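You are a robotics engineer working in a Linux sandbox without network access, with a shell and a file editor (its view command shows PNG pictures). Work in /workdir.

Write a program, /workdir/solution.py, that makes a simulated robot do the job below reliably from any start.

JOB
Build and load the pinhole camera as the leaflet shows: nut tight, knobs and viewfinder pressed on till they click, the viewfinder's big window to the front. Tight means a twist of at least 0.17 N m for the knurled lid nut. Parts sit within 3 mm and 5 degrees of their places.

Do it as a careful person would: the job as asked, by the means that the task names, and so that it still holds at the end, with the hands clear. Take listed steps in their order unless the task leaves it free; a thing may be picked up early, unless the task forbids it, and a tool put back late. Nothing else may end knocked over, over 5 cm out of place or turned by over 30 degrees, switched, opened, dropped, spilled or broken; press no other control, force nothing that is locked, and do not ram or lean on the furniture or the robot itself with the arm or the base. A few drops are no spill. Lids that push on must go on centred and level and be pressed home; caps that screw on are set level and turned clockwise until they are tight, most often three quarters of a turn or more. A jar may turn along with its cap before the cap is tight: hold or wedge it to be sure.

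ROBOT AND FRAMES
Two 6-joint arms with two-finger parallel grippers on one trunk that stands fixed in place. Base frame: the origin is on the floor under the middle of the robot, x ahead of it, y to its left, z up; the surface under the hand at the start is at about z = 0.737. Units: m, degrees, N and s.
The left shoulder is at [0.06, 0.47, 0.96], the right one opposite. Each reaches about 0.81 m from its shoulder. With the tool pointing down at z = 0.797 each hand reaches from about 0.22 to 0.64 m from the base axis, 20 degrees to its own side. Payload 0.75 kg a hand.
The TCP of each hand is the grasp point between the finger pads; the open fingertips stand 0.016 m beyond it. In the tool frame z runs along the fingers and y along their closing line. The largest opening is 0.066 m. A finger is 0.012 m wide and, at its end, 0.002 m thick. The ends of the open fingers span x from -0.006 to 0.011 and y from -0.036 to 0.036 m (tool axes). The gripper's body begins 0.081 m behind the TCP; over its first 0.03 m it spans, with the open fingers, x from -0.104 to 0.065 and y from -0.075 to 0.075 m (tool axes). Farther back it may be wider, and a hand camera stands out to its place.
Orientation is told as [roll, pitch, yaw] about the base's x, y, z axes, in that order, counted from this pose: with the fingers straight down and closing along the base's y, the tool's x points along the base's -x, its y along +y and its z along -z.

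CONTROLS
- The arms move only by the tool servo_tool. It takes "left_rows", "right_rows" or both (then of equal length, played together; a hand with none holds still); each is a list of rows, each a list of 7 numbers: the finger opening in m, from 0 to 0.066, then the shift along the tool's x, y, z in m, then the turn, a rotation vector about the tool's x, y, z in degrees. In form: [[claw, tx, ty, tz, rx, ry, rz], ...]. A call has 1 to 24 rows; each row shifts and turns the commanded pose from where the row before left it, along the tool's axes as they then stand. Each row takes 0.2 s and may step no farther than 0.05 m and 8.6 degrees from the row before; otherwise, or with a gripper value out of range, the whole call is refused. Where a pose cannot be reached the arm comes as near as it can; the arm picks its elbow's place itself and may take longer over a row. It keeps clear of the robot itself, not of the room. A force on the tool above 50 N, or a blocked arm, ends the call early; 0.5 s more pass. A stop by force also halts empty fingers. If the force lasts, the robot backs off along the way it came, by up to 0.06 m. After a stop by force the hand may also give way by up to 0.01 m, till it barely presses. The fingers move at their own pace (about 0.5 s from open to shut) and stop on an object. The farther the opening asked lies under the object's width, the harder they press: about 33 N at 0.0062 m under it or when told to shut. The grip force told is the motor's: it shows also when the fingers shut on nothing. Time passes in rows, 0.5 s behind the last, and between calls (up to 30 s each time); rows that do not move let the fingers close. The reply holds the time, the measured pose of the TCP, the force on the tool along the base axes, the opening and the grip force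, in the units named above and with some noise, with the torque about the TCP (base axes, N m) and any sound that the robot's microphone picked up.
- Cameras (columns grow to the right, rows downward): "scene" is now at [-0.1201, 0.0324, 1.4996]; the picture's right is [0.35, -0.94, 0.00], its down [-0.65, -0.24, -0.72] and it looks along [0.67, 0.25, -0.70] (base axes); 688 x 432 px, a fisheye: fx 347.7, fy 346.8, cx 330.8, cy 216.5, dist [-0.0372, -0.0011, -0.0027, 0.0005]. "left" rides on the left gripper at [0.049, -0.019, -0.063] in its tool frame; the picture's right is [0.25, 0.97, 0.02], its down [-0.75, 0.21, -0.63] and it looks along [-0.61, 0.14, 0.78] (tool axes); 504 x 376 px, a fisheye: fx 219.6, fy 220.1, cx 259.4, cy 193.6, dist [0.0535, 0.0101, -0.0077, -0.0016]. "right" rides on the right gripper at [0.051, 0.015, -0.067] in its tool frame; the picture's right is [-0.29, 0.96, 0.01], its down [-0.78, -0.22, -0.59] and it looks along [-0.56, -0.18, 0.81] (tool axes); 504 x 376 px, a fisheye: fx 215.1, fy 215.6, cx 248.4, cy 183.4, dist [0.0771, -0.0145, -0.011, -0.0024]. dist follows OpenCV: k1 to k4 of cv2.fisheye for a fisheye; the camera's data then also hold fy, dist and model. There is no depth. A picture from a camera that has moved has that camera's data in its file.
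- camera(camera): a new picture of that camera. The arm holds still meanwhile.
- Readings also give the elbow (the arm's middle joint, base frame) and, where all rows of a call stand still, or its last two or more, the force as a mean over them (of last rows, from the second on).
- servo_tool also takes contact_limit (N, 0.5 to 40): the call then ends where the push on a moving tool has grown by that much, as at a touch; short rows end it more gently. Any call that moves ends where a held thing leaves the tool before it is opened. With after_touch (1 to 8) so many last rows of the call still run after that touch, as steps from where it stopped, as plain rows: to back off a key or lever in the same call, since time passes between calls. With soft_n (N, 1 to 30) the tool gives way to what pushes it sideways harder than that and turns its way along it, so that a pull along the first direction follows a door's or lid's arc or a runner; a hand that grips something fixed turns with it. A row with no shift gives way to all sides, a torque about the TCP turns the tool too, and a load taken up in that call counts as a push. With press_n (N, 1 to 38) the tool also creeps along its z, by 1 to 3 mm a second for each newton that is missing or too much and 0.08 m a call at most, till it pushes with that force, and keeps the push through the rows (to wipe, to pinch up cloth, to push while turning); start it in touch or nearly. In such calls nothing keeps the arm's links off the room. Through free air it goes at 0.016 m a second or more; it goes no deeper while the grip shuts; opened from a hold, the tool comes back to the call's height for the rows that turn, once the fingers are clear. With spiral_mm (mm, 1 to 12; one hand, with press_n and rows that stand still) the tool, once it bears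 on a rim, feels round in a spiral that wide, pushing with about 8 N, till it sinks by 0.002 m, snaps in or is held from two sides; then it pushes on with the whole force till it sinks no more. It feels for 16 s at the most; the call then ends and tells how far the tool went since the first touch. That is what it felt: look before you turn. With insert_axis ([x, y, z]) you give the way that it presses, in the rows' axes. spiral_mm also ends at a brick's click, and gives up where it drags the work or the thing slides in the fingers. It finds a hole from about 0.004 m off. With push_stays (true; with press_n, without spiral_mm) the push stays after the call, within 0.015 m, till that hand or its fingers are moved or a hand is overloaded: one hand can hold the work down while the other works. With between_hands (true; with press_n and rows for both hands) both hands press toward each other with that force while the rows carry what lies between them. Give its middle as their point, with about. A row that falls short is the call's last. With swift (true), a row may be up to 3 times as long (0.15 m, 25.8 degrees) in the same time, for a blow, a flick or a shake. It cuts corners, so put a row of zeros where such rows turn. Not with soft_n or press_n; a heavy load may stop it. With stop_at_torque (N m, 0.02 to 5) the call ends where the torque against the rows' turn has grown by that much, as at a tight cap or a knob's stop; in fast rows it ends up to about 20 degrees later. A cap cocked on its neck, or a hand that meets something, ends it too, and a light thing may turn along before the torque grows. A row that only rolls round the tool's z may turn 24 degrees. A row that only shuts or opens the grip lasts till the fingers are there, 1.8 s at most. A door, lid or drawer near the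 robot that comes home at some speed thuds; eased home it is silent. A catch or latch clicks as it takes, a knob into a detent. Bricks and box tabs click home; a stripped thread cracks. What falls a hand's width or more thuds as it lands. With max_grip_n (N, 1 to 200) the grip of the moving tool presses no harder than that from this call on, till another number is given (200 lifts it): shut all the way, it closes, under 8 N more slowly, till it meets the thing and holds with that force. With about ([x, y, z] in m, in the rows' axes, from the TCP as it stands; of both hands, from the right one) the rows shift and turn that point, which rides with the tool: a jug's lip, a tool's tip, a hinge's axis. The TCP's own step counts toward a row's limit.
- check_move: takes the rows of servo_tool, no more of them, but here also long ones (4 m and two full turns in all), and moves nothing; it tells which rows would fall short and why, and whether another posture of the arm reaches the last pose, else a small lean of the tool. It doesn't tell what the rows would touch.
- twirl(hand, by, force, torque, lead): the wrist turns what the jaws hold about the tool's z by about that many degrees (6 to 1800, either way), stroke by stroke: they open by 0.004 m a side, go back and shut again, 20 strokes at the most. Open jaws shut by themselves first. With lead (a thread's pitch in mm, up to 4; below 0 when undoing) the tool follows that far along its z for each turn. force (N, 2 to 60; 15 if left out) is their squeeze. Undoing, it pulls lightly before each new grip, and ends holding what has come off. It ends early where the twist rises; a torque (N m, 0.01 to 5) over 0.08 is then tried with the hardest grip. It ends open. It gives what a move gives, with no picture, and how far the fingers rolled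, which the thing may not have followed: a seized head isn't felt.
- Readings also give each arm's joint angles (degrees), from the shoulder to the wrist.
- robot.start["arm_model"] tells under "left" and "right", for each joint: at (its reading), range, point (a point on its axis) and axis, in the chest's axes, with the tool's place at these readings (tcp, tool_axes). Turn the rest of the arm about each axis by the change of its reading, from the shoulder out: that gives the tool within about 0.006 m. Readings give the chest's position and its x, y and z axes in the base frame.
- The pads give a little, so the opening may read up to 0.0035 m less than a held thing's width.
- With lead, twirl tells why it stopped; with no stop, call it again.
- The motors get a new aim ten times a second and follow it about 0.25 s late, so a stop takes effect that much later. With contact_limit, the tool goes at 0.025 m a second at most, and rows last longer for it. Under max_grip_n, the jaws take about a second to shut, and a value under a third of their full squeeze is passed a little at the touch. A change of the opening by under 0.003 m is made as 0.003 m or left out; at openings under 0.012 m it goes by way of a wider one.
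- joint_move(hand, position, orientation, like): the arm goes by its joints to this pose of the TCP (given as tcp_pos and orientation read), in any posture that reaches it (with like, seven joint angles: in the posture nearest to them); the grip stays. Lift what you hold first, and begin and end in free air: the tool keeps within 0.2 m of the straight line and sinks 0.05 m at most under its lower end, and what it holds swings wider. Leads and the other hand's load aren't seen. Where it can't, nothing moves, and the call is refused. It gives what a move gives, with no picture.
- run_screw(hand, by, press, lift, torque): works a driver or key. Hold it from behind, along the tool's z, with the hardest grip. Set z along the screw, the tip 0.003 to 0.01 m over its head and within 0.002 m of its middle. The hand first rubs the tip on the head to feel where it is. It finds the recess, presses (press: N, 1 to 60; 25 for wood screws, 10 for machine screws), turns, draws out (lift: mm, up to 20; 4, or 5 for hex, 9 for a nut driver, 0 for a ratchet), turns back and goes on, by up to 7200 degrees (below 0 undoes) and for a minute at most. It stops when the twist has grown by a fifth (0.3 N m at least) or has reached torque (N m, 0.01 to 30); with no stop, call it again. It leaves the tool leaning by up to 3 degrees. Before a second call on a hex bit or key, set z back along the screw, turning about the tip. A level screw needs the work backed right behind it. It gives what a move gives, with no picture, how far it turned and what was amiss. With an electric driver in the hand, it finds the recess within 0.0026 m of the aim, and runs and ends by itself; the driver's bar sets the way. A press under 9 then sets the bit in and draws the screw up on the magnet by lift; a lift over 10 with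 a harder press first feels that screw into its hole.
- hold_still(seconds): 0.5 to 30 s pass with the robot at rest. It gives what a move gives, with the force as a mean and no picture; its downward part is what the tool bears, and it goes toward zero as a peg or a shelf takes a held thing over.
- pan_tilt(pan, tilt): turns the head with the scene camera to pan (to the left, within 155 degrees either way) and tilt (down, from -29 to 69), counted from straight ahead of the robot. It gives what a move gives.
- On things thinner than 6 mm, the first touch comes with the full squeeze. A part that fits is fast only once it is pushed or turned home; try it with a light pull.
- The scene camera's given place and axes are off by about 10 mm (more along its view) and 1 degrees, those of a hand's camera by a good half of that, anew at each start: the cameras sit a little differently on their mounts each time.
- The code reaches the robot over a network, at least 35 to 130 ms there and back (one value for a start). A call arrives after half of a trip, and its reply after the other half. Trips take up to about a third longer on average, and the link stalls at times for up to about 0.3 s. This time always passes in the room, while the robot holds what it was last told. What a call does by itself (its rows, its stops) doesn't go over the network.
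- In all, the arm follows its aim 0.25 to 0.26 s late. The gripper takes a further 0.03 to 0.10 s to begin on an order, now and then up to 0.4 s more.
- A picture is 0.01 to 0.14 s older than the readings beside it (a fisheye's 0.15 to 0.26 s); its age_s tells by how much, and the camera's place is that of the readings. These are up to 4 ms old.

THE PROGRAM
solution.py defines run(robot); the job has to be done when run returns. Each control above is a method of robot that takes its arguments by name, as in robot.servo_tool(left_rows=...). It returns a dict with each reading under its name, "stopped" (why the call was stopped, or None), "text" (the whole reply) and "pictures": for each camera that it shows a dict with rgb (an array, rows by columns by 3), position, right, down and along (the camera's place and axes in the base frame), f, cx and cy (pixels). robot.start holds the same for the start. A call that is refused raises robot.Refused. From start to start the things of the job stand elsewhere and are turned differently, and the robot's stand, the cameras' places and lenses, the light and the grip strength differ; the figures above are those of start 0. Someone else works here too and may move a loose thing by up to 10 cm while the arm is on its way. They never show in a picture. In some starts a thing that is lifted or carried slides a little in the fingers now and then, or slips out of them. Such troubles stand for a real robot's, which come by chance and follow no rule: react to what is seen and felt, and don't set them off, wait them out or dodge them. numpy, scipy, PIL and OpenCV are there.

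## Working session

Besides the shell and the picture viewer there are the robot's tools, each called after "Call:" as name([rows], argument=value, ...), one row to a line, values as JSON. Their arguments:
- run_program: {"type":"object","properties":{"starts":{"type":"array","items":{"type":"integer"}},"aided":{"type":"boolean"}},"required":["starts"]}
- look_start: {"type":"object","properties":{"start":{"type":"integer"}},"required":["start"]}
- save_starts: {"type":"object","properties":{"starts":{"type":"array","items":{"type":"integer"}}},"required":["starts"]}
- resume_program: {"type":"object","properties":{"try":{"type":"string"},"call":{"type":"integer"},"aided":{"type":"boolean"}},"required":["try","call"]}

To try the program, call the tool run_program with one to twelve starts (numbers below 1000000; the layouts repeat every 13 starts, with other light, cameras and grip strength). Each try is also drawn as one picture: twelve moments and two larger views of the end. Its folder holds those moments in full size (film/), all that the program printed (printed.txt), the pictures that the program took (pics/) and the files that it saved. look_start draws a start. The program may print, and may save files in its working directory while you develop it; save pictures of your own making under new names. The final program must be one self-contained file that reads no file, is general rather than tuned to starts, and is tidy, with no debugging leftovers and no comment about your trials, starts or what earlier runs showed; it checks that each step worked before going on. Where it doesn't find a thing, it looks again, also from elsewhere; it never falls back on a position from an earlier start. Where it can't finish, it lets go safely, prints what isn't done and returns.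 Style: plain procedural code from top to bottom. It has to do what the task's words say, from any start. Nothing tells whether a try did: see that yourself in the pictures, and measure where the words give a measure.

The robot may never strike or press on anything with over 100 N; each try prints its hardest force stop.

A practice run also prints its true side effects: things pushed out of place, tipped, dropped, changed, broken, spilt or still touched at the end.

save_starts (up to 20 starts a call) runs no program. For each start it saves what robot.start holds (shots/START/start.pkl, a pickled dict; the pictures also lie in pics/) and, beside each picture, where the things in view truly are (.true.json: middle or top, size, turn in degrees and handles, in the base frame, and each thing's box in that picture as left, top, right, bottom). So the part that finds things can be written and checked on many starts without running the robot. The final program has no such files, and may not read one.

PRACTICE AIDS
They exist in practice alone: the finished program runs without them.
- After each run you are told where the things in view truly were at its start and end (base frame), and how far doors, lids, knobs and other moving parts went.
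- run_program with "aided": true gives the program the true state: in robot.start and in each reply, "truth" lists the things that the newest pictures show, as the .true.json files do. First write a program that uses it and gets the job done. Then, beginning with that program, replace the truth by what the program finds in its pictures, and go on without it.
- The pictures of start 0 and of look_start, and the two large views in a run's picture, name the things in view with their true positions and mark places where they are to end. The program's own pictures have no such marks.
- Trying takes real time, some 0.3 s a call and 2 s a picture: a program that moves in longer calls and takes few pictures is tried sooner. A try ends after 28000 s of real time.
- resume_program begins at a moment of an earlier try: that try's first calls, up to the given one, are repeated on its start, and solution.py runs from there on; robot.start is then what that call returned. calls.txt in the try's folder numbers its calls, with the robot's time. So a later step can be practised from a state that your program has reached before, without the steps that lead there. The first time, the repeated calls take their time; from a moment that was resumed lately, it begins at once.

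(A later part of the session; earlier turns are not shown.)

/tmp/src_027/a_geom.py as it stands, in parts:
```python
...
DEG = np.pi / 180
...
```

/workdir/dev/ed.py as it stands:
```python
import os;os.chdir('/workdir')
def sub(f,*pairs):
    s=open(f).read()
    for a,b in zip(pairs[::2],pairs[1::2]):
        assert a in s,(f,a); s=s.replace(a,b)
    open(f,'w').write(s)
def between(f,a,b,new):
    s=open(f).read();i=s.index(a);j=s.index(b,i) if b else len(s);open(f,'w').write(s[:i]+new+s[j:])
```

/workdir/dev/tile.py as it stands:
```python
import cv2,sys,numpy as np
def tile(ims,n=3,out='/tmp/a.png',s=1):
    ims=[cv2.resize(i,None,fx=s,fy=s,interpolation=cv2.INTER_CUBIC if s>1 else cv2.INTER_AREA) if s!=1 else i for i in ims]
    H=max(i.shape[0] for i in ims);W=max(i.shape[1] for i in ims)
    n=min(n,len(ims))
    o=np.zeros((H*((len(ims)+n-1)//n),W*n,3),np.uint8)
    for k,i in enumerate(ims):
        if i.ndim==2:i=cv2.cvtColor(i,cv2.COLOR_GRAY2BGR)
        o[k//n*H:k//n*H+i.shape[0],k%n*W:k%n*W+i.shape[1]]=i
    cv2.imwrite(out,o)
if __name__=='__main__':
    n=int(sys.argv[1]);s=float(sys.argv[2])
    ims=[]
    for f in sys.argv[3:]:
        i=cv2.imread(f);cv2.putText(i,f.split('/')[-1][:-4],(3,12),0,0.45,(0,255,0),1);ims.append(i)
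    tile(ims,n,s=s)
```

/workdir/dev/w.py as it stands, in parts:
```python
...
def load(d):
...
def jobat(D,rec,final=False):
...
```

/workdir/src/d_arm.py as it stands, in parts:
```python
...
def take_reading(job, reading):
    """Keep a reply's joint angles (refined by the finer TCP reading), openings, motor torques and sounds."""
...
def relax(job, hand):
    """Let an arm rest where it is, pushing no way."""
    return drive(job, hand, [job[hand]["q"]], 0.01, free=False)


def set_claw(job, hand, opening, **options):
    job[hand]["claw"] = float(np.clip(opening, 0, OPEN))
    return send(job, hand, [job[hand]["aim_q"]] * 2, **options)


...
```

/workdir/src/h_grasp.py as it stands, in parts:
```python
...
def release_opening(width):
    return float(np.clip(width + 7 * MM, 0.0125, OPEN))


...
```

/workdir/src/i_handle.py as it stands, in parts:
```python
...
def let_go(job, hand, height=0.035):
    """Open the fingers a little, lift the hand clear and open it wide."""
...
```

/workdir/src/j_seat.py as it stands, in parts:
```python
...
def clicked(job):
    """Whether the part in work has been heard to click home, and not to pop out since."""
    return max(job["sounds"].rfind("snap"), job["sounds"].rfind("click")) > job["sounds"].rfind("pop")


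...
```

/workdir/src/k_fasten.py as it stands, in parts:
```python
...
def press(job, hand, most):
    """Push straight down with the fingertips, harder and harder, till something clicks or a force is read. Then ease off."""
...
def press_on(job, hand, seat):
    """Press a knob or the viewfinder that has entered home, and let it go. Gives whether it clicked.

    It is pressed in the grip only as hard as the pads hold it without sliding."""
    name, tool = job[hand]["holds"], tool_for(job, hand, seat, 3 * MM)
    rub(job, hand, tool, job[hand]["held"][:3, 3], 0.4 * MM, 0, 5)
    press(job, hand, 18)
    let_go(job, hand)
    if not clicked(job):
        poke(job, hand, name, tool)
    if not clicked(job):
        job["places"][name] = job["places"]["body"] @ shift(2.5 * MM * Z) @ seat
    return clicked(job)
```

```bash
cd /workdir && cat > /tmp/e.py <<'EOF'
exec(open('/workdir/dev/ed.py').read())
sub('src/k_fasten.py','''    press(job, hand, 18)
    let_go(job, hand)
''','''    press(job, hand, 27)
    for opening in () if clicked(job) else (release_opening(job[hand]["held_width"]), 0):    # it settles, and is squared again
        set_claw(job, hand, opening)
        relax(job, hand)
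    let_go(job, hand)
''')
EOF
python3 /tmp/e.py; cat > /tmp/t.py <<'EOF'
exec(open('/workdir/dev/w.py').read())
for run,h,a,b in (('031_59','right',118,130),('031_55','left',114,124)):
    D=load(run);job=jobat(D,D['views'][-1])
    for k,nm,kw,r in D['calls']:
        if a<=k<=b and nm=='servo_tool':
            take_reading(job,r);rows=np.array(kw[h+'_rows']);B=[t for t in r['truth'] if 'body' in t['name']]
            print(k,len(rows),'q',np.round(job[h]['q']/DEG,1),'t',np.round(job[h]['torques'][:3],1),'z',r[h+'_tcp_pos'][2],B and (B[0]['centre'][2],B[0]['tilt']),'step',*np.round(np.linalg.norm(rows[:16,1:4],axis=1)*1000).astype(int), (r['stopped'] or '')[:30])
EOF
python3 /tmp/t.py | tr -s ' '; ./n 031_59 138 230 | grep -v -E "spot|place|holder" | cut -c1-110 | head -20
```

```text
118 2 q [39.3 56.4 49. 10.6 37.8 -1.6] t [-0.2 -4.3 -0.7] z 0.8393 (0.791, 0) step 0 0 
119 16 q [39.3 56.3 48.6 10.3 39.8 -1.5] t [-0.2 7. 2.5] z 0.8395 (0.791, 0) step 4 4 4 4 4 4 4 4 4 3 3 3 3 0 0 0 
121 16 q [39.4 55.9 47.1 9.2 47. -0.3] t [-0.3 -0.6 0.1] z 0.8401 (0.791, 0) step 3 7 7 7 7 7 7 7 7 7 7 7 7 0 0 0 stopped in row 11 (right hand)
122 5 q [39.4 55.9 47.2 9.2 47. -0.3] t [ 0.1 0.3 -0.8] z 0.8402 (0.791, 0) step 0 0 0 0 0 
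123 19 q [39.3 55.7 47. 9.3 48.5 -0.5] t [-0.1 -0.3 0.4] z 0.8404 (0.791, 0) step 6 6 6 6 7 7 7 7 7 7 7 7 7 7 7 7 stopped in row 9 (right hand):
124 5 q [39.3 55.8 47. 9.3 48.5 -0.5] t [ 0. -0.4 0.4] z 0.8404 (0.791, 0) step 0 0 0 0 0 
125 19 q [39.3 55.3 45.9 8.6 55.2 0.2] t [ 0.1 -0.2 -0. ] z 0.8422 (0.792, 1) step 6 6 6 6 7 7 7 7 7 7 7 7 7 7 7 7 stopped in row 14 (right hand)
126 5 q [39.3 55.3 45.9 8.5 55.1 0.2] t [-0.1 0. -0.2] z 0.8423 (0.792, 1) step 0 0 0 0 0 
127 18 q [39.2 55.3 44.7 8.2 61.8 0.7] t [-0.1 -0.4 0.3] z 0.8422 (0.791, 0) step 8 8 8 7 7 7 7 7 7 7 7 7 7 7 7 0 stopped in row 13 (right hand)
128 5 q [39.2 55.3 44.7 8.2 61.8 0.7] t [-0. -0.2 0.5] z 0.8422 (0.791, 0) step 0 0 0 0 0 
129 18 q [39.2 55. 44.6 7.9 65.8 1. ] t [-0.2 -1.7 -3.3] z 0.8415 (0.791, 0) step 8 8 8 7 7 7 7 7 7 7 7 7 7 7 7 0 stopped in row 11 (right hand)
130 5 q [39.2 55. 44.6 7.9 65.7 1. ] t [-0.1 -1.9 -3.4] z 0.8415 (0.791, 0) step 0 0 0 0 0 
114 2 q [ 31.4 55. 46.6 12.6 61.4 140. ] t [-0.3 -1.7 -0.9] z 0.8358 (0.795, 0) step 0 0 
115 2 q [ 31.4 55. 46.6 12.6 61.4 140. ] t [-0.4 -1.7 -0.6] z 0.8358 (0.795, 0) step 0 0 
116 15 q [ 31.4 55.1 45.1 12.1 64.1 140.6] t [-0.1 5.7 4. ] z 0.8408 (0.8, 1) step 4 4 4 4 4 4 4 4 3 3 3 3 0 0 0 
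118 16 q [ 31.5 55.2 43.3 11.2 71. 142.1] t [-0.3 0.4 0.3] z 0.8454 (0.804, 6) step 2 7 7 7 7 7 7 7 7 7 7 7 7 0 0 0 stopped in row 12 (left hand):
119 5 q [ 31.5 55.1 43.4 11.2 71. 142.2] t [0. 0.3 0.4] z 0.8455 (0.804, 6) step 0 0 0 0 0 
120 18 q [ 31.4 49.7 41.3 10.7 79.9 143.9] t [0.3 7.8 4.2] z 0.9091 (0.867, 7) step 6 6 6 7 7 7 7 7 7 7 7 7 7 7 7 0 
121 5 q [ 31.5 49.7 41.4 10.5 79.7 143.8] t [-0. 4.1 1.1] z 0.9093 (0.867, 7) step 9 9 0 0 0 
122 7 q [ 31.5 50.6 45. 10.8 73.2 142.6] t [ 0.2 -0.5 -0.9] z 0.8831 (0.842, 5) step 11 11 11 11 0 0 0 
123 17 q [ 31.4 44.6 42.7 10.5 82. 144.2] t [0.2 7.7 4.2] z 0.9524 (0.905, 5) step 8 8 8 8 8 8 8 8 8 8 8 8 8 8 0 0 
124 5 q [ 31.4 44.6 43.4 10.5 81.3 144.3] t [0.4 5.2 1. ] z 0.9496 (0.902, 5) step 8 8 0 0 0 
138 STRAINED right [0 0.1 -1.3]
173 bring body [] [-60.6 410.1 1.2 -0.1 -0.3 30.7]
173 move to [330 0] -75 ('right', 0.05, 0)
178 forget body None
197 survey [] ['WRONG shutter 10 mm 179 deg' 'WRONG finder 6 mm -178 deg']
197 bring body [] [-59 407.2 1.1 0 0.1 14.5]
197 move to [330 0] -75 ('right', 0.06, 0)
209 down 0.456 [-0.5 -0.1]
211 closed body 5.4 6.42 [0.4 0 0.1]
213 held body 0.708 613 [-1.3 0.4 -0.8] [-0.1 -1.3 0.5]
229 bring body [] [-0.3 2.8 -1.7 -0.5 -0.1 -0.3]
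```

```bash
cd /workdir && ls && wc -l src/*.py && ls runs 2>/dev/null | tail -5; ls -d */ | head -30; cat build.py; cat s; cat n
```

```text
build.py
dev
lay.py
n
pics
runs
s
shots
solution.py
src
start0
    79 src/a_geom.py
    97 src/b_shapes.py
   163 src/c_vision.py
   242 src/d_arm.py
   186 src/e_look.py
   245 src/f_space.py
   226 src/g_find.py
   256 src/gg_survey.py
   157 src/h_grasp.py
   285 src/i_handle.py
    66 src/ii_over.py
   195 src/j_seat.py
   223 src/k_fasten.py
   164 src/m_main.py
  2584 total
031_start60
031_start61
031_start62
031_start63
031_start64
dev/
pics/
runs/
shots/
src/
start0/
import sys,glob
src=''.join(open(f).read().rstrip('\n')+'\n\n\n' for f in sorted(glob.glob('/workdir/src/*.py')))
if len(sys.argv)>1:
    src=src.replace('def run(robot)','def main(robot)')+open('/workdir/dev/harness.py').read()
    for f in sys.argv[1:]:
        if f!='dev': src+=open(f).read()
else:
    import re
    src='\n'.join(l for l in src.split('\n') if not re.match(r'\s*note\(',l)).rstrip('\n')+'\n'
compile(src,'solution.py','exec')
open('/workdir/solution.py','w').write(src);print(src.count('\n'),'lines')
#!/usr/bin/env python3
# ./s 025 : one short story per start
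import sys,glob,re
for d in sorted(glob.glob('/workdir/runs/%s_start*'%sys.argv[1]),key=lambda d:int(d.split('start')[-1])):
    out=[]
    for l in open(d+'/notes.txt'):
        w=l.split()
        if len(w)<2: continue
        if w[1]=='FITTED':
            m=re.search(r'FITTED (.*?) ?(TRUE off \[(.*)\] yaw (\S+) tilt (\S+)|unseen)?$',l.strip());bad=''
            if m[3]:
                o=[float(x) for x in m[3].split()]
                if sum(x*x for x in o[:2 if m[1]=='nut' else 3])>7 or int(m[5])>3 or (m[1] in('shutter','lid','finder') and abs(int(m[4]))>3): bad='!!%s y%s t%s'%([round(x) for x in o],m[4],m[5])
            out.append('%s@%s%s'%(m[1].upper().replace('SECOND ',''),w[0],bad))
        elif w[1]=='TIGHT': out.append('TIGHT:%s,z%s'%(w[2][0],(re.findall(r'(\S+) *\]',l) or [''])[0]))
        elif w[1] in('fetch','seat'): out.append(w[1][0])
        elif w[1]=='entered': out.append('e')
        elif w[1]=='stroke': out.append('/')
        elif w[1]=='survey': out.append('survey@'+w[0]+re.sub(r"'|\[\]|WRONG \D* 1\d mm -?\d deg|,",'',' '.join(w[2:])).replace('[]','').strip())
        elif w[1]=='INJECTED': out.append('drop@'+w[0])
        elif w[1] in('STRAINED','LOST') and out and out[-1].startswith('drop@'): pass
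        elif w[1] in('move','meeting','forget','LOST','STRAINED','SKIPPED','rake'): out.append(w[1]+':'+w[2]+'@'+w[0])
        elif w[1]=='CRASH': out.append(l.strip()[-400:])
        elif w[1]=='REPLY' and 'snap' not in l and "'taken'" not in l: out.append(w[0]+('LEFT' if 'left the tool' in l else 'FORCE' if 'its limit' in l else ' '.join(w[3:])[:80]))
        elif w[1]=='cpu': out.append('END@'+w[0])
    print(d.split('start')[-1]+':',re.sub(r'(?<= [fse/]) (?=[fse/] )','',' '.join(out)),'|',open(d+'/printed.txt').read().strip()[:30])
#!/usr/bin/env python3
# ./n 019_5 [from [to [exclude-regex]]]
import sys,glob,re
d=sorted(glob.glob('/workdir/runs/'+sys.argv[1].replace('_','_start')))[-1]
A=sys.argv[2:]+[None]*3
def f(m):
    return '['+' '.join(('%.1f'%float(x)).replace('-0.0','0').replace('.0','') if re.match(r'^-?[\d.]+(e-?\d+)?$',x) else x for x in m.group(1).replace(',',' ').split())+']'
for l in open(d+'/notes.txt').read().split('\n'):
    k=l.split(' ')[0]
    if not k.isdigit() or "'taken'" in l or re.search(r"{'stops so far': '[^']*'}",l) or not int(A[0] or 0)<=int(k)<=int(A[1] or 1e9) or (A[2] and re.search(A[2],l)): continue
    print(re.sub(' +',' ',re.sub(r'\[([^\[\]]*)\]',f,l)))
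if not A[1]: print(open(d+'/printed.txt').read(),end='')
```

```bash
cd /workdir && cat src/a_geom.py src/d_arm.py src/f_space.py
```

```text
import cv2
import numpy as np
from scipy import ndimage
from scipy.optimize import least_squares, linear_sum_assignment
from scipy.spatial.distance import cdist
from scipy.spatial.transform import Rotation

MM = 0.001
DEG = np.pi / 180
X, Y, Z = np.eye(3)
HANDS = ("left", "right")
OTHER = {"left": "right", "right": "left"}


# ---------------------------------------------------------------- poses (4 x 4 matrices)

def unit(v):
    v = np.asarray(v, float)
    return v / np.maximum(np.linalg.norm(v, axis=-1, keepdims=True), 1e-12)


def length(v):
    return float(np.linalg.norm(v))


def shift(x, y=None, z=None):
    pose = np.eye(4)
    pose[:3, 3] = x if y is None else (x, y, z)
    return pose


def turn(vector):
    pose = np.eye(4)
    pose[:3, :3] = cv2.Rodrigues(np.array(vector, float))[0]
    return pose


def frame(x_axis, y_axis, z_axis, origin):
    pose = np.eye(4)
    pose[:3] = np.column_stack([x_axis, y_axis, z_axis, origin])
    return pose


def inv(pose):
    back = np.eye(4)
    back[:3, :3] = pose[:3, :3].T
    back[:3, 3] = -pose[:3, :3].T @ pose[:3, 3]
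    return back


def apply(pose, points):
    return np.asarray(points) @ pose[:3, :3].T + pose[:3, 3]


def moved(pose, step):
    """The pose shifted by step[:3] and turned about its own origin by step[3:], in outer axes."""
    new = turn(step[3:]) @ pose
    new[:3, 3] = pose[:3, 3] + step[:3]
    return new


def gap(pose, goal):
    """The step that takes pose to goal."""
    spin = Rotation.from_matrix(goal[:3, :3] @ pose[:3, :3].T).as_rotvec()
    return np.concatenate([goal[:3, 3] - pose[:3, 3], spin])


def angle_between(a, b):
    return float(np.arccos(np.clip(unit(a) @ unit(b), -1, 1)))


def heading(v):
    return float(np.arctan2(v[1], v[0]))


def wrap(angle):
    return (angle + np.pi) % (2 * np.pi) - np.pi


# ---------------------------------------------------------------- the arms' kinematics

SIDE = {"left": -1, "right": 1}
SHOULDER = {"left": np.array([0.06, 0.47, 0.96]), "right": np.array([0.06, -0.47, 0.96])}
UPPER_ARM = np.array([0.05955, 0, 0.3])
FOREARM = 0.3
WRIST = 0.1997
LOWEST = np.array([-100, -60, 27, -168, 12, -168]) * DEG
HIGHEST = np.array([100, 66, 150, 168, 120, 168]) * DEG
SAG = np.array([0, 1.5, 0.3, 0, 0, 0]) * DEG              # how far a joint rests from its aim, at half a metre's reach
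PLAY = np.array([0.17, 1.1, 0.4, 0.17, 0.17, 0.15]) * DEG   # how far its aim must lead before it moves
IDLE_TORQUES = np.array([0, 0.8, 0])
STIFFNESS = np.array([120, 150, 250, 60, 60, 16.0])         # N m per radian


def arm_frames(hand, q):
    """Pose of each joint and of the tool, and the joints' axes."""
    s = SIDE[hand]
    steps = ((SHOULDER[hand], s * Z, q[0]), (0 * X, Y, q[1]), (UPPER_ARM, Y, q[2] - np.pi / 2),
             (FOREARM * X, s * X, q[3]), (0 * X, Y, q[4]), (0 * X, s * X, q[5]), (WRIST * X, Y, np.pi / 2))
    pose, poses, axes = np.eye(4), [], []
    for link, axis, angle in steps:
        joint = turn(axis * angle)
        joint[:3, 3] = link
        pose = pose @ joint
        poses.append(pose)
        axes.append(pose[:3, :3] @ axis)
    return poses, np.array(axes[:6])


def arm_pose(hand, q):
    return arm_frames(hand, q)[0][-1]


def arm_jacobian(hand, q, point=(0, 0, 0)):
    """Motion of a point of the tool (given in tool axes) and the tool's turn, per joint."""
    poses, axes = arm_frames(hand, q)
    levers = apply(poses[-1], point) - np.array([p[:3, 3] for p in poses[:6]])
    return np.vstack([np.cross(axes, levers).T, axes.T])


def arm_angles(hand, pose):
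    """Joint angles for a tool pose, or None beyond the arm's length."""
    wrist = pose[:3, 3] - WRIST * pose[:3, 2] - SHOULDER[hand]
    far, upper = length(wrist), length(UPPER_ARM)
    if not 0.1 < far < upper + FOREARM:
        return None
    from_up = np.arccos(wrist[2] / far)
    shoulder = from_up - np.arccos((upper ** 2 + far ** 2 - FOREARM ** 2) / (2 * upper * far)) - np.arctan2(*UPPER_ARM[::2])
    forearm = from_up + np.arccos((FOREARM ** 2 + far ** 2 - upper ** 2) / (2 * FOREARM * far))
    m = (turn(Z * heading(wrist)) @ turn(Y * (forearm - np.pi / 2))).T @ pose @ turn(-Y * np.pi / 2)
    s = SIDE[hand]
    return np.array([s * heading(wrist), shoulder, forearm - shoulder, s * np.arctan2(m[1, 0], -m[2, 0]),
                     np.arccos(np.clip(m[0, 0], -1, 1)), s * np.arctan2(m[0, 1], m[0, 2])])


def angles_for(job, hand, pose, slack=0.0):
    """The joint readings that put the real tool at a pose, or None. slack widens the joints' ranges."""
    q = arm_angles(hand, pose)
    if q is None:
        return None
    q = wrap(q - job[hand]["offsets"])
    return q if np.all(q > LOWEST - slack) and np.all(q < HIGHEST + slack) else None


def tool_pose(job, hand, q=None):
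    """Where the tool really is, by the calibrated arm."""
    return arm_pose(hand, (job[hand]["q"] if q is None else q) + job[hand]["offsets"])


# ---------------------------------------------------------------- moving soft joints with friction

def read_pose(reading, hand):
    pose = shift(reading[hand + "_tcp_pos"])
    pose[:3, :3] = Rotation.from_euler("xyz", reading[hand + "_orientation"], degrees=True).as_matrix() * (-1, 1, -1)
    return pose


def take_reading(job, reading):
    """Keep a reply's joint angles (refined by the finer TCP reading), openings, motor torques and sounds."""
    job["reading"] = reading
    for hand in HANDS:
        arm = job[hand]
        q = np.delete(reading[hand + "_joint angles"], 2) * DEG
        weights = 1 / np.repeat([0.05 * MM, 0.03 * DEG], 3)
        slopes = arm_jacobian(hand, q) * weights[:, None]
        miss = gap(arm_pose(hand, q), read_pose(reading, hand)) * weights
        arm["q"] = q + np.linalg.solve(slopes.T @ slopes + np.eye(6) / (0.05 * DEG) ** 2, slopes.T @ miss)
        arm["width"] = reading[hand + "_grip_width"]
        arm["torques"] = arm_jacobian(hand, arm["q"], -WRIST * Z)[:3].T @ reading.get(hand + "_mean force", reading[hand + "_force"])
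    job["sounds"] += reading.get("heard", "")
    return reading


def load_share(hand, q):
    """Sag and friction of the shoulder grow with the arm's reach."""
    share = np.ones(6)
    share[1] = length(apply(arm_pose(hand, q), -0.13 * Z)[:2] - SHOULDER[hand][:2]) / 0.5
    return share


def find_aim(job, hand):
    """After the robot has set its own aim, work out from the motor torques where that lies."""
    arm = job[hand]
    take_reading(job, job["robot"].servo_tool(**{hand + "_rows": [[arm["claw"], 0, 0, 0, 0, 0, 0]] * 5}))
    lead = -SAG * load_share(hand, arm["q"])
    lead[1:3] -= (arm["torques"][1:3] - IDLE_TORQUES[1:]) / STIFFNESS[1:3]
    arm.update(lead=-SAG, aim_q=arm["q"] + lead, aim=arm_pose(hand, arm["q"] + lead))


def strained(job, hand):
    """Whether an arm's motors work against more than their friction and their load."""
    arm = job[hand]
    most = np.array([2.5, 5.8, 4.3]) * np.maximum(load_share(hand, arm["q"])[:3], 1) + np.array([0, 2.5, 1.5]) * (arm["holds"] == "body")
    return bool(np.any(np.abs(arm["torques"][:3] - IDLE_TORQUES) > most))


def send(job, hand, aims, pace=0.04, **options):
    """Lead the arm's aim through joint angles. Gives False if the call was cut short."""
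    arm = job[hand]
    steps = []
    aim, last = arm["aim"], arm["aim_q"]
    for goal in aims:
        pieces = [arm_pose(hand, q) for q in np.linspace(last, goal, 7)]
        speed = 6 * np.abs([gap(a, b) for a, b in zip(pieces, pieces[1:])])
        count = max(np.linalg.norm(speed[:, :3], axis=1).max() / pace, np.linalg.norm(speed[:, 3:], axis=1).max() / min(8 * DEG, 8 * pace))
        for q in np.linspace(last, goal, int(count) + 2)[1:]:
            row = gap(np.eye(4), inv(aim) @ arm_pose(hand, q)) * (count > 0)
            row = np.concatenate([row[:3].round(4), (row[3:] / DEG).round(2)])
            aim = aim @ shift(row[:3]) @ turn(row[3:] * DEG)
            steps.append(([float(arm["claw"]), *row.tolist()], aim, q))
        last = goal
    for first in range(0, len(steps), 24):
        chunk = steps[first:first + 24]
        reply = take_reading(job, job["robot"].servo_tool(**{hand + "_rows": [s[0] for s in chunk]}, **options))
        _, arm["aim"], arm["aim_q"] = chunk[-1]
        if reply["stopped"] or "out of reach" in reply["text"]:
            find_aim(job, hand)
            return False
    return True


def learn_leads(job, hand, before, goal, way):
    """From how the joints that were driven one way missed their goals, learn their sag and friction and where their aims lie."""
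    arm, share = job[hand], load_share(hand, goal)
    most = 0.8 * DEG + 0.15 * np.abs(goal - before)[:3].max()
    stuck = way * (arm["q"] - before) < 0.02 * DEG
    miss = (np.clip((goal - arm["q"]) / share, -most, most) + stuck * way * 0.02 * DEG) * (way != 0)
    turned_round = (way != arm["way"]) & (np.abs(goal - before) > 0.6 * DEG)
    widening = np.clip(arm["play"] + 0.15 * miss * way * turned_round, 0.6 * PLAY, 1.5 * PLAY) - arm["play"]
    lead = arm["lead"] + 0.8 * miss - widening * way
    arm.update(play=arm["play"] + widening, lead=np.clip(lead, -1.3 * SAG - 0.3 * DEG, -0.7 * SAG + 0.3 * DEG))
    if np.any(lead != arm["lead"]):
        arm["aim_q"] = arm["aim_q"] - (lead - arm["lead"]) * share
        arm["aim"] = arm_pose(hand, arm["aim_q"])


def drive(job, hand, path, pace=0.04, joints=np.ones(6, bool), free=True):
    """Take some joints through a path, leading their aims by sag and friction; the others keep their aims.

    Gives False if the move was cut short or, where it was to end in free air, ends against something."""
    arm = job[hand]
    before = last = arm["q"]
    aims, way = [], arm["way"] * ~joints
    for q in path:
        moving = joints & (np.abs(q - last) > 0.03 * DEG)
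        way, last = np.where(moving, np.sign(q - last), way), np.where(moving, q, last)
        lead = (arm["lead"] + way * arm["play"]) * load_share(hand, q)
        if len(path) > 1 and not aims:
            aims.append(np.where(joints, before + lead, arm["aim_q"]))
        aims.append(np.where(joints, q + lead, arm["aim_q"]))
    went = send(job, hand, aims + [aims[-1]] * 3, pace) and not (free and strained(job, hand))
    if went and free:
        learn_leads(job, hand, before, last, way * joints)
    note("  STRAINED", hand, arm["torques"][:3]) if not went else None
    arm["way"] = way
    return went


def pause(job, hand, rows=1):
    return send(job, hand, [job[hand]["aim_q"]] * rows)


def relax(job, hand):
    """Let an arm rest where it is, pushing no way."""
    return drive(job, hand, [job[hand]["q"]], 0.01, free=False)


def set_claw(job, hand, opening, **options):
    job[hand]["claw"] = float(np.clip(opening, 0, OPEN))
    return send(job, hand, [job[hand]["aim_q"]] * 2, **options)


def glide(job, hand, goal, pace=0.02, free=True, start=None):
    """Move the tool along a straight line, from where it is unless another start is given."""
    start = tool_pose(job, hand) if start is None else start
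    step = gap(start, goal)
    count = int(max(length(step[:3]) / 0.02, length(step[3:]) / (7 * DEG))) + 2
    path = [angles_for(job, hand, moved(start, step * k / count), 5 * DEG) for k in range(1, count + 1)]
    path = [q for q in path if q is not None]
    return bool(path) and drive(job, hand, path, pace, free=free)


def landing(job, hand, goal, point):
    """For a point of the tool: its height over its goal, its miss if the shoulder alone lowered it, and its motion per joint."""
    miss = gap(tool_pose(job, hand) @ shift(point), goal @ shift(point))
    slopes = arm_jacobian(hand, job[hand]["q"] + job[hand]["offsets"], point)
    return -miss[2], miss - slopes[:, 1] * miss[2] / slopes[2, 1], slopes


def wrist_step(slopes, miss):
    """The step of the wrist's joints and the shoulder that makes up a miss in place and heading."""
    step = np.zeros(6)
    step[[1, 3, 4, 5]] = np.linalg.lstsq(slopes[np.ix_([0, 1, 2, 5], [1, 3, 4, 5])], miss[[0, 1, 2, 5]], rcond=0.01)[0]
    return step


def settle(job, hand, goal, point, within, over=0.0, leeway=1.5 * MM, tries=10):
    """Nudge the joints, last those of the wrist alone, till a point of the tool hangs at a height over where goal has it."""
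    for attempt in range(tries + 1):
        height, miss, slopes = landing(job, hand, goal, point)
        step = wrist_step(slopes, miss)
        askew = length((miss - slopes @ step)[3:]) > 0.7 * DEG + 8 * within
        level = abs(height - over) < leeway and (over == 0 or job[hand]["way"][1] > 0)
        lift = over - height if over == 0 else over + 1.5 * leeway - height if height < over - 0.5 * leeway else min(over - height, -MM)
        if length(miss[:2]) < within and abs(miss[5]) < 0.1 * DEG + 10 * within and level and not askew:
            return True
        if askew:
            step = np.linalg.solve(slopes.T @ slopes + 1e-6 * np.eye(6), slopes.T @ miss)
        step[1] = (step[1] + lift / slopes[2, 1]) * (askew or not level)
        least = np.append(np.array([0.6 * MM] * 3 + [0.5 * within] * 2) / np.linalg.norm(slopes[:3, :5], axis=0), 0.2 * DEG)
        step = step * min(0.85, 4 * DEG / (np.abs(step).max() + 1e-9)) * (np.abs(step) > least)
        if attempt == tries or not drive(job, hand, [job[hand]["q"] + step], joints=step != 0):
            break
    return False


def sink(job, hand, depth):
    """Lower the tool with the shoulder alone. Where something stops it, it bears on that with half a newton per mm left."""
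    arm = job[hand]
    step = np.eye(6)[1] * -depth / arm_jacobian(hand, arm["q"] + arm["offsets"])[2, 1]
    return drive(job, hand, [arm["q"] + step], 0.004, step != 0, False)
# ---------------------------------------------------------------- keeping clear of things

def finger_skin():
    """Balls (x, y, z, radius) that cover one finger; y counts from its pad."""
    balls = []
    for back in np.array([0, 3, 7, 12, 18, 25, 35, 47, 60, 75.4]) * MM:
        corners = FINGER_TIP + (FINGER_ROOT - FINGER_TIP) * back / (75.4 * MM)
        corners[:, 0] = np.where(corners[:, 0] < 0, np.minimum(corners[:, 0], -6 * MM), np.maximum(corners[:, 0], 10 * MM))
        ring = np.vstack([corners, (corners + np.roll(corners, 1, 0)) / 2])
        balls += [(*point, 0.1 * back) for point in ring]
    return np.array(balls)


def ball_block(xs, ys, zs, radius):
    return np.array([(x, y, z, radius) for x in xs for y in ys for z in zs]) * MM


FINGER_SKIN = finger_skin()
HAND_SKIN = np.vstack([ball_block((-14, 14), range(-63, 64, 21), (-97, -122), 20),       # the fingers' rail
                       ball_block((-82, -50), (-10, 10), (-103, -132), 26),               # the block on its back
                       ball_block([45], (-12, 12), [-98], 22), ball_block([0], [0], (-160, -200), 48)])
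PLATFORM = (0.2, 0.84)          # front and top of the plate that the arms stand on
JOINT_LEVERS = (0.6, 0.6, 0.4, 0.25, 0.25, 0.1)
PARKED = np.array([0, -35, 110, 0, 95, 0]) * DEG


def hand_skin(job, hand, width):
    fingers = FINGER_SKIN + (0, width / 2, 0, 0)
    return np.vstack([fingers, fingers * (1, -1, 1, 1), HAND_SKIN, np.append(job[hand]["mount"][:3, 3], 20 * MM)])


def part_skin(job, name, pose, radius=0.0):
    points = job["shapes"][name]["edge_points"]
    points = apply(pose, points[::len(points) // 150 + 1])
    return np.column_stack([points, np.full(len(points), radius)])


def carried(pose, balls):
    return np.column_stack([apply(pose, balls[:, :3]), balls[:, 3]])


def arm_skin(job, hand, q):
    """Balls that cover the forearm, the hand and what it holds."""
    arm = job[hand]
    poses, _ = arm_frames(hand, q + arm["offsets"])
    balls = [carried(poses[-1], hand_skin(job, hand, arm["width"]))]
    balls.append(np.column_stack([np.linspace(poses[2][:3, 3], poses[3][:3, 3], 7), np.full(7, 45 * MM)]))
    if arm["holds"]:
        balls.append(part_skin(job, arm["holds"], poses[-1] @ arm["held"]))
    return np.vstack(balls)


def distance_to(shape, pose, points):
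    """Signed distance of points from a shape."""
    local = np.abs(apply(inv(pose), points)[:, None] - shape["centres"])
    flat = np.stack([np.hypot(local[..., 0], local[..., 1]), 0 * local[..., 1], local[..., 2]], -1)
    beyond = np.where(shape["round"][:, None], flat, local) - shape["halves"]
    return (np.linalg.norm(np.maximum(beyond, 0), axis=2) + np.minimum(beyond.max(2), 0)).min(1)


def room_clearance(job, balls):
    x, z, radius = balls[:, 0], balls[:, 2], balls[:, 3]
    return float((np.minimum(z - job["table"] - job["unknown_height"], np.maximum(x - PLATFORM[0], z - PLATFORM[1])) - radius).min())


def clearance(job, balls, ignore=()):
    """Least distance of balls from the things on the table, up to 4 cm."""
    least = 0.04
    for name, pose in job["places"].items():
        shape = job["shapes"][name]
        close = balls[np.linalg.norm(balls[:, :3] - apply(pose, shape["middle"]), axis=1) - balls[:, 3] < shape["radius"] + least]
        doubt = (0.01 if len(job["sightings"]) > 3 else 0.05) * (name == "leaflet")
        if name not in ignore and len(close):
            least = min(least, float((distance_to(shape, pose, close[:, :3]) - close[:, 3]).min()) - doubt)
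    return least


def balls_apart(balls, others):
    return float((cdist(balls[:, :3], others[:, :3]) - balls[:, 3:] - others[:, 3]).min())


def arms_apart(job, hand, q):
    """Least distance of an arm at some joint angles from the other arm."""
    return balls_apart(arm_skin(job, hand, q), arm_skin(job, OTHER[hand], job[OTHER[hand]]["q"]))


def arm_clearance(job, hand, q):
    """Least distance of an arm from the room, the things and the other arm."""
    balls = arm_skin(job, hand, q)
    return min(room_clearance(job, balls), clearance(job, balls), arms_apart(job, hand, q))


def is_clear(job, hand, a, b, ends, wanted):
    """Whether the joints can go straight from a to b with the wanted room, or near the path's ends with what these have."""
    for q in job["dice"].permutation(np.linspace(a, b, int(np.abs(b - a) @ JOINT_LEVERS / 0.022) + 2)):
        if arm_clearance(job, hand, q) < min(wanted, *(room - 3 * MM + 3 * wanted * np.abs(q - end) @ JOINT_LEVERS for end, room in ends)):
            return False
    return True


def raised(job, hand, q, height):
    """The joint angles with the wrist lifted, and drawn in where the arm is too short, the tool keeping its direction."""
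    pose = tool_pose(job, hand, q)
    inward = unit((SHOULDER[hand] - pose[:3, 3]) * (1, 1, 0))
    for pull in (0, 0.15, 0.3, 0.5, 0.8):
        lifted = angles_for(job, hand, shift(height * (Z + pull * inward)) @ pose, 3 * DEG)
        if lifted is not None and np.abs(lifted - q).max() < 60 * DEG and lifted[2] > min(q[2] - 2 * DEG, 42 * DEG):
            return lifted
    return q - np.array([0, 1.7 * height, 0, 0, 0, 0])


def withdrawn(job, hand, q, height, back, aside):
    """The joint angles with the hand drawn back toward its shoulder, lifted, and swung toward its own side."""
    pose = tool_pose(job, hand, q)
    nearer = angles_for(job, hand, shift(back * unit((SHOULDER[hand] + 0.2 * X - pose[:3, 3]) * (1, 1, 0))) @ pose, 3 * DEG)
    q = raised(job, hand, nearer if nearer is not None and np.abs(nearer - q).max() < 80 * DEG else q, height)
    return q - np.array([2 * aside, 0, 0, 0, 0, 0])


DETOURS = [(0.05, 0, 0), (0.1, 0, 0), (0.01, 0.06, 0), (0.01, 0, 0.05), (0.16, 0, 0), (0.05, 0.07, 0), (0.06, 0, 0.07),
           (0.03, 0.13, 0), (0.02, 0, 0.14), (0.1, 0.15, 0), (0.12, 0, 0.14), (0.06, 0.1, 0.15)]


def detours(job, hand, q, extra):
    """Postures to pass through on leaving or nearing one: drawn back in set ways, then some extra ones at random."""
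    for detour in DETOURS:
        yield withdrawn(job, hand, q, *detour)
    for _ in range(extra):
        yield np.clip(q + (job["dice"].normal(size=6) - np.eye(6)[1]) * (0.12, 0.12, 0.18, 0.1, 0.1, 0.1), LOWEST, HIGHEST)


def route(job, hand, goal):
    """A path to joint angles, higher or wider where the direct one passes close to something. None if all are blocked."""
    start = job[hand]["q"]
    ends = [(q, arm_clearance(job, hand, q)) for q in (start, goal)]
    for wanted, extra in ((0.035, 0), (0.02, 20), (0.008, 40)) if arms_apart(job, hand, goal) > 4 * MM else ():
        if is_clear(job, hand, start, goal, ends, wanted):
            return [(start + goal) / 2, goal]
        corners = ([], [])
        for pair in zip(detours(job, hand, start, extra), detours(job, hand, goal, extra)):
            for side, (end, corner) in enumerate(zip((start, goal), pair)):
                if is_clear(job, hand, end, corner, ends, wanted):
                    corners[side].append(corner)
                    for partner in corners[1 - side][:14]:
                        first, second = (partner, corner) if side else (corner, partner)
                        if is_clear(job, hand, first, second, ends, wanted):
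                            return [first] * 3 + [second] * 3 + [(second + 2 * goal) / 3, goal]
    note("  no path", hand)
    return None


def back_off(job, hand):
    """Draw an arm back a little from what it pushes against."""
    arm = job[hand]
    push = arm["aim_q"] - arm["lead"] - arm["q"]
    drive(job, hand, [arm["q"] - push * 0.015 / max(0.015, np.abs(push) @ JOINT_LEVERS)], 0.01, free=False)


def heave(job, hand, shoulder):
    """Raise the shoulder a little past an angle while the elbow lifts too, the tool keeping its direction, and let both rest."""
    q, tool = job[hand]["q"], tool_pose(job, hand)
    swung = tool_pose(job, hand, np.array([q[0], shoulder - 2.5 * DEG, q[2] - 2.5 * DEG, *q[3:]]))
    goal = angles_for(job, hand, shift(apply(swung - tool, -WRIST * Z)) @ tool, 5 * DEG)
    return goal is None or drive(job, hand, [(q + goal) / 2, goal], 0.008) and relax(job, hand)


def haul(job, hand, path):
    """Follow a path with the heavy body, in stairs: the friction of a shoulder that lifts over a slack elbow reads as a collision."""
    for start, end in zip([job[hand]["q"]] + path, path):
        stairs = int(np.ceil((start[1] - end[1]) / (6 * DEG)))
        for q in np.linspace(start, end, max(stairs, 1) + 1)[1:] if np.any(start != end) else ():
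            if not ((stairs <= 0 or heave(job, hand, q[1])) and drive(job, hand, [q], 0.012)):
                return False
    return True


def travel(job, hand, goal):
    """Take an arm to joint angles by a free path. Gives whether it got there."""
    path = None if goal is None else route(job, hand, goal)
    went = path is not None and (haul if job[hand]["holds"] == "body" else drive)(job, hand, path)
    if path and not went and strained(job, hand):
        back_off(job, hand)
    return went and (np.abs(job[hand]["q"] - goal) @ JOINT_LEVERS < 0.02 or drive(job, hand, [goal]))


def park(job, hand):
    return np.abs(job[hand]["q"] - PARKED).max() < 5 * DEG or travel(job, hand, PARKED)


def make_way(job, hand):
    """Park the other arm to leave the table to this one, which goes first if it blocks that."""
    return park(job, OTHER[hand]) or park(job, hand) and park(job, OTHER[hand])


# ---------------------------------------------------------------- choosing where to look from

def tool_axes(bearing, lean, spin):
    """The tool leaning from straight down toward a bearing, and spun about its own axis."""
    return turn(Z * bearing) @ turn(-Y * lean) @ turn(Z * spin) @ np.diag([-1.0, 1, -1, 1])


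def hidden_by_things(job, eye, point, ignore):
    way = unit(point - eye)[None]
    return any(cast(job["shapes"][name], apply(inv(pose), eye), way @ pose[:3, :3])[0][0] < length(point - eye)
               for name, pose in job["places"].items() if name not in ignore)


def look_poses(job, hand, point, distance, slope, bearing, ignore, room):
    """Free postures, best first, that show a point from about a distance, looking down at about a slope and along a bearing."""
    mount = job[hand]["mount"]
    sight = unit(np.array([0.0, 0, 0.06]) - mount[:3, 3])
    outward = heading(point - SHOULDER[hand])
    options = []
    for lean, side in [(0, 0)] + [(a, b) for a in (15, 30, 45, 60, 75) for b in range(-90, 91, 30 if a < 40 else 15)]:
        for spin in range(-160, 161, 20 if lean < 20 else 40):
            axes = tool_axes(outward + side * DEG, lean * DEG, spin * DEG)
            way = axes[:3, :3] @ sight
            cost = 2 * abs(np.arcsin(-way[2]) - slope) + 0.2 * lean * DEG
            cost += 0 if bearing is None else 2.5 * np.cos(slope) * abs(wrap(heading(way) - bearing))
            for farther in (0, 0.03, 0.07) if cost < 2.5 else ():
                eye = point - way * (distance + farther)
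                q = angles_for(job, hand, shift(eye - axes[:3, :3] @ mount[:3, 3]) @ axes)
                if q is not None:
                    options.append((cost + 9 * farther + 0.1 * np.abs(q - job[hand]["q"]).max(), q, eye))
    for _, q, eye in sorted(options, key=lambda option: option[0]):
        if not hidden_by_things(job, eye, point, ignore) and arm_clearance(job, hand, q) >= room:
            if all(arms_apart(job, hand, q + np.eye(6)[1] * tilt * DEG) > room / 2 for tilt in (-2.5, 2.5)):   # the other may rise or sink
                yield q


def look_at(job, hand, point, distance, slope=55 * DEG, bearing=None, ignore=(), room=0.02):
    """Take a picture of a point with a hand's camera. None if the hand gets nowhere near."""
    for _ in range(2):
        for _, q in zip(range(4), look_poses(job, hand, point, distance, slope, bearing, ignore, room)):
            if travel(job, hand, q):
                return snap(job, hand)
        park(job, hand)
    return None


def nearest_first(point):
    """The hands, the one on a point's side first."""
    return HANDS if point[1] > 0 else HANDS[::-1]
```

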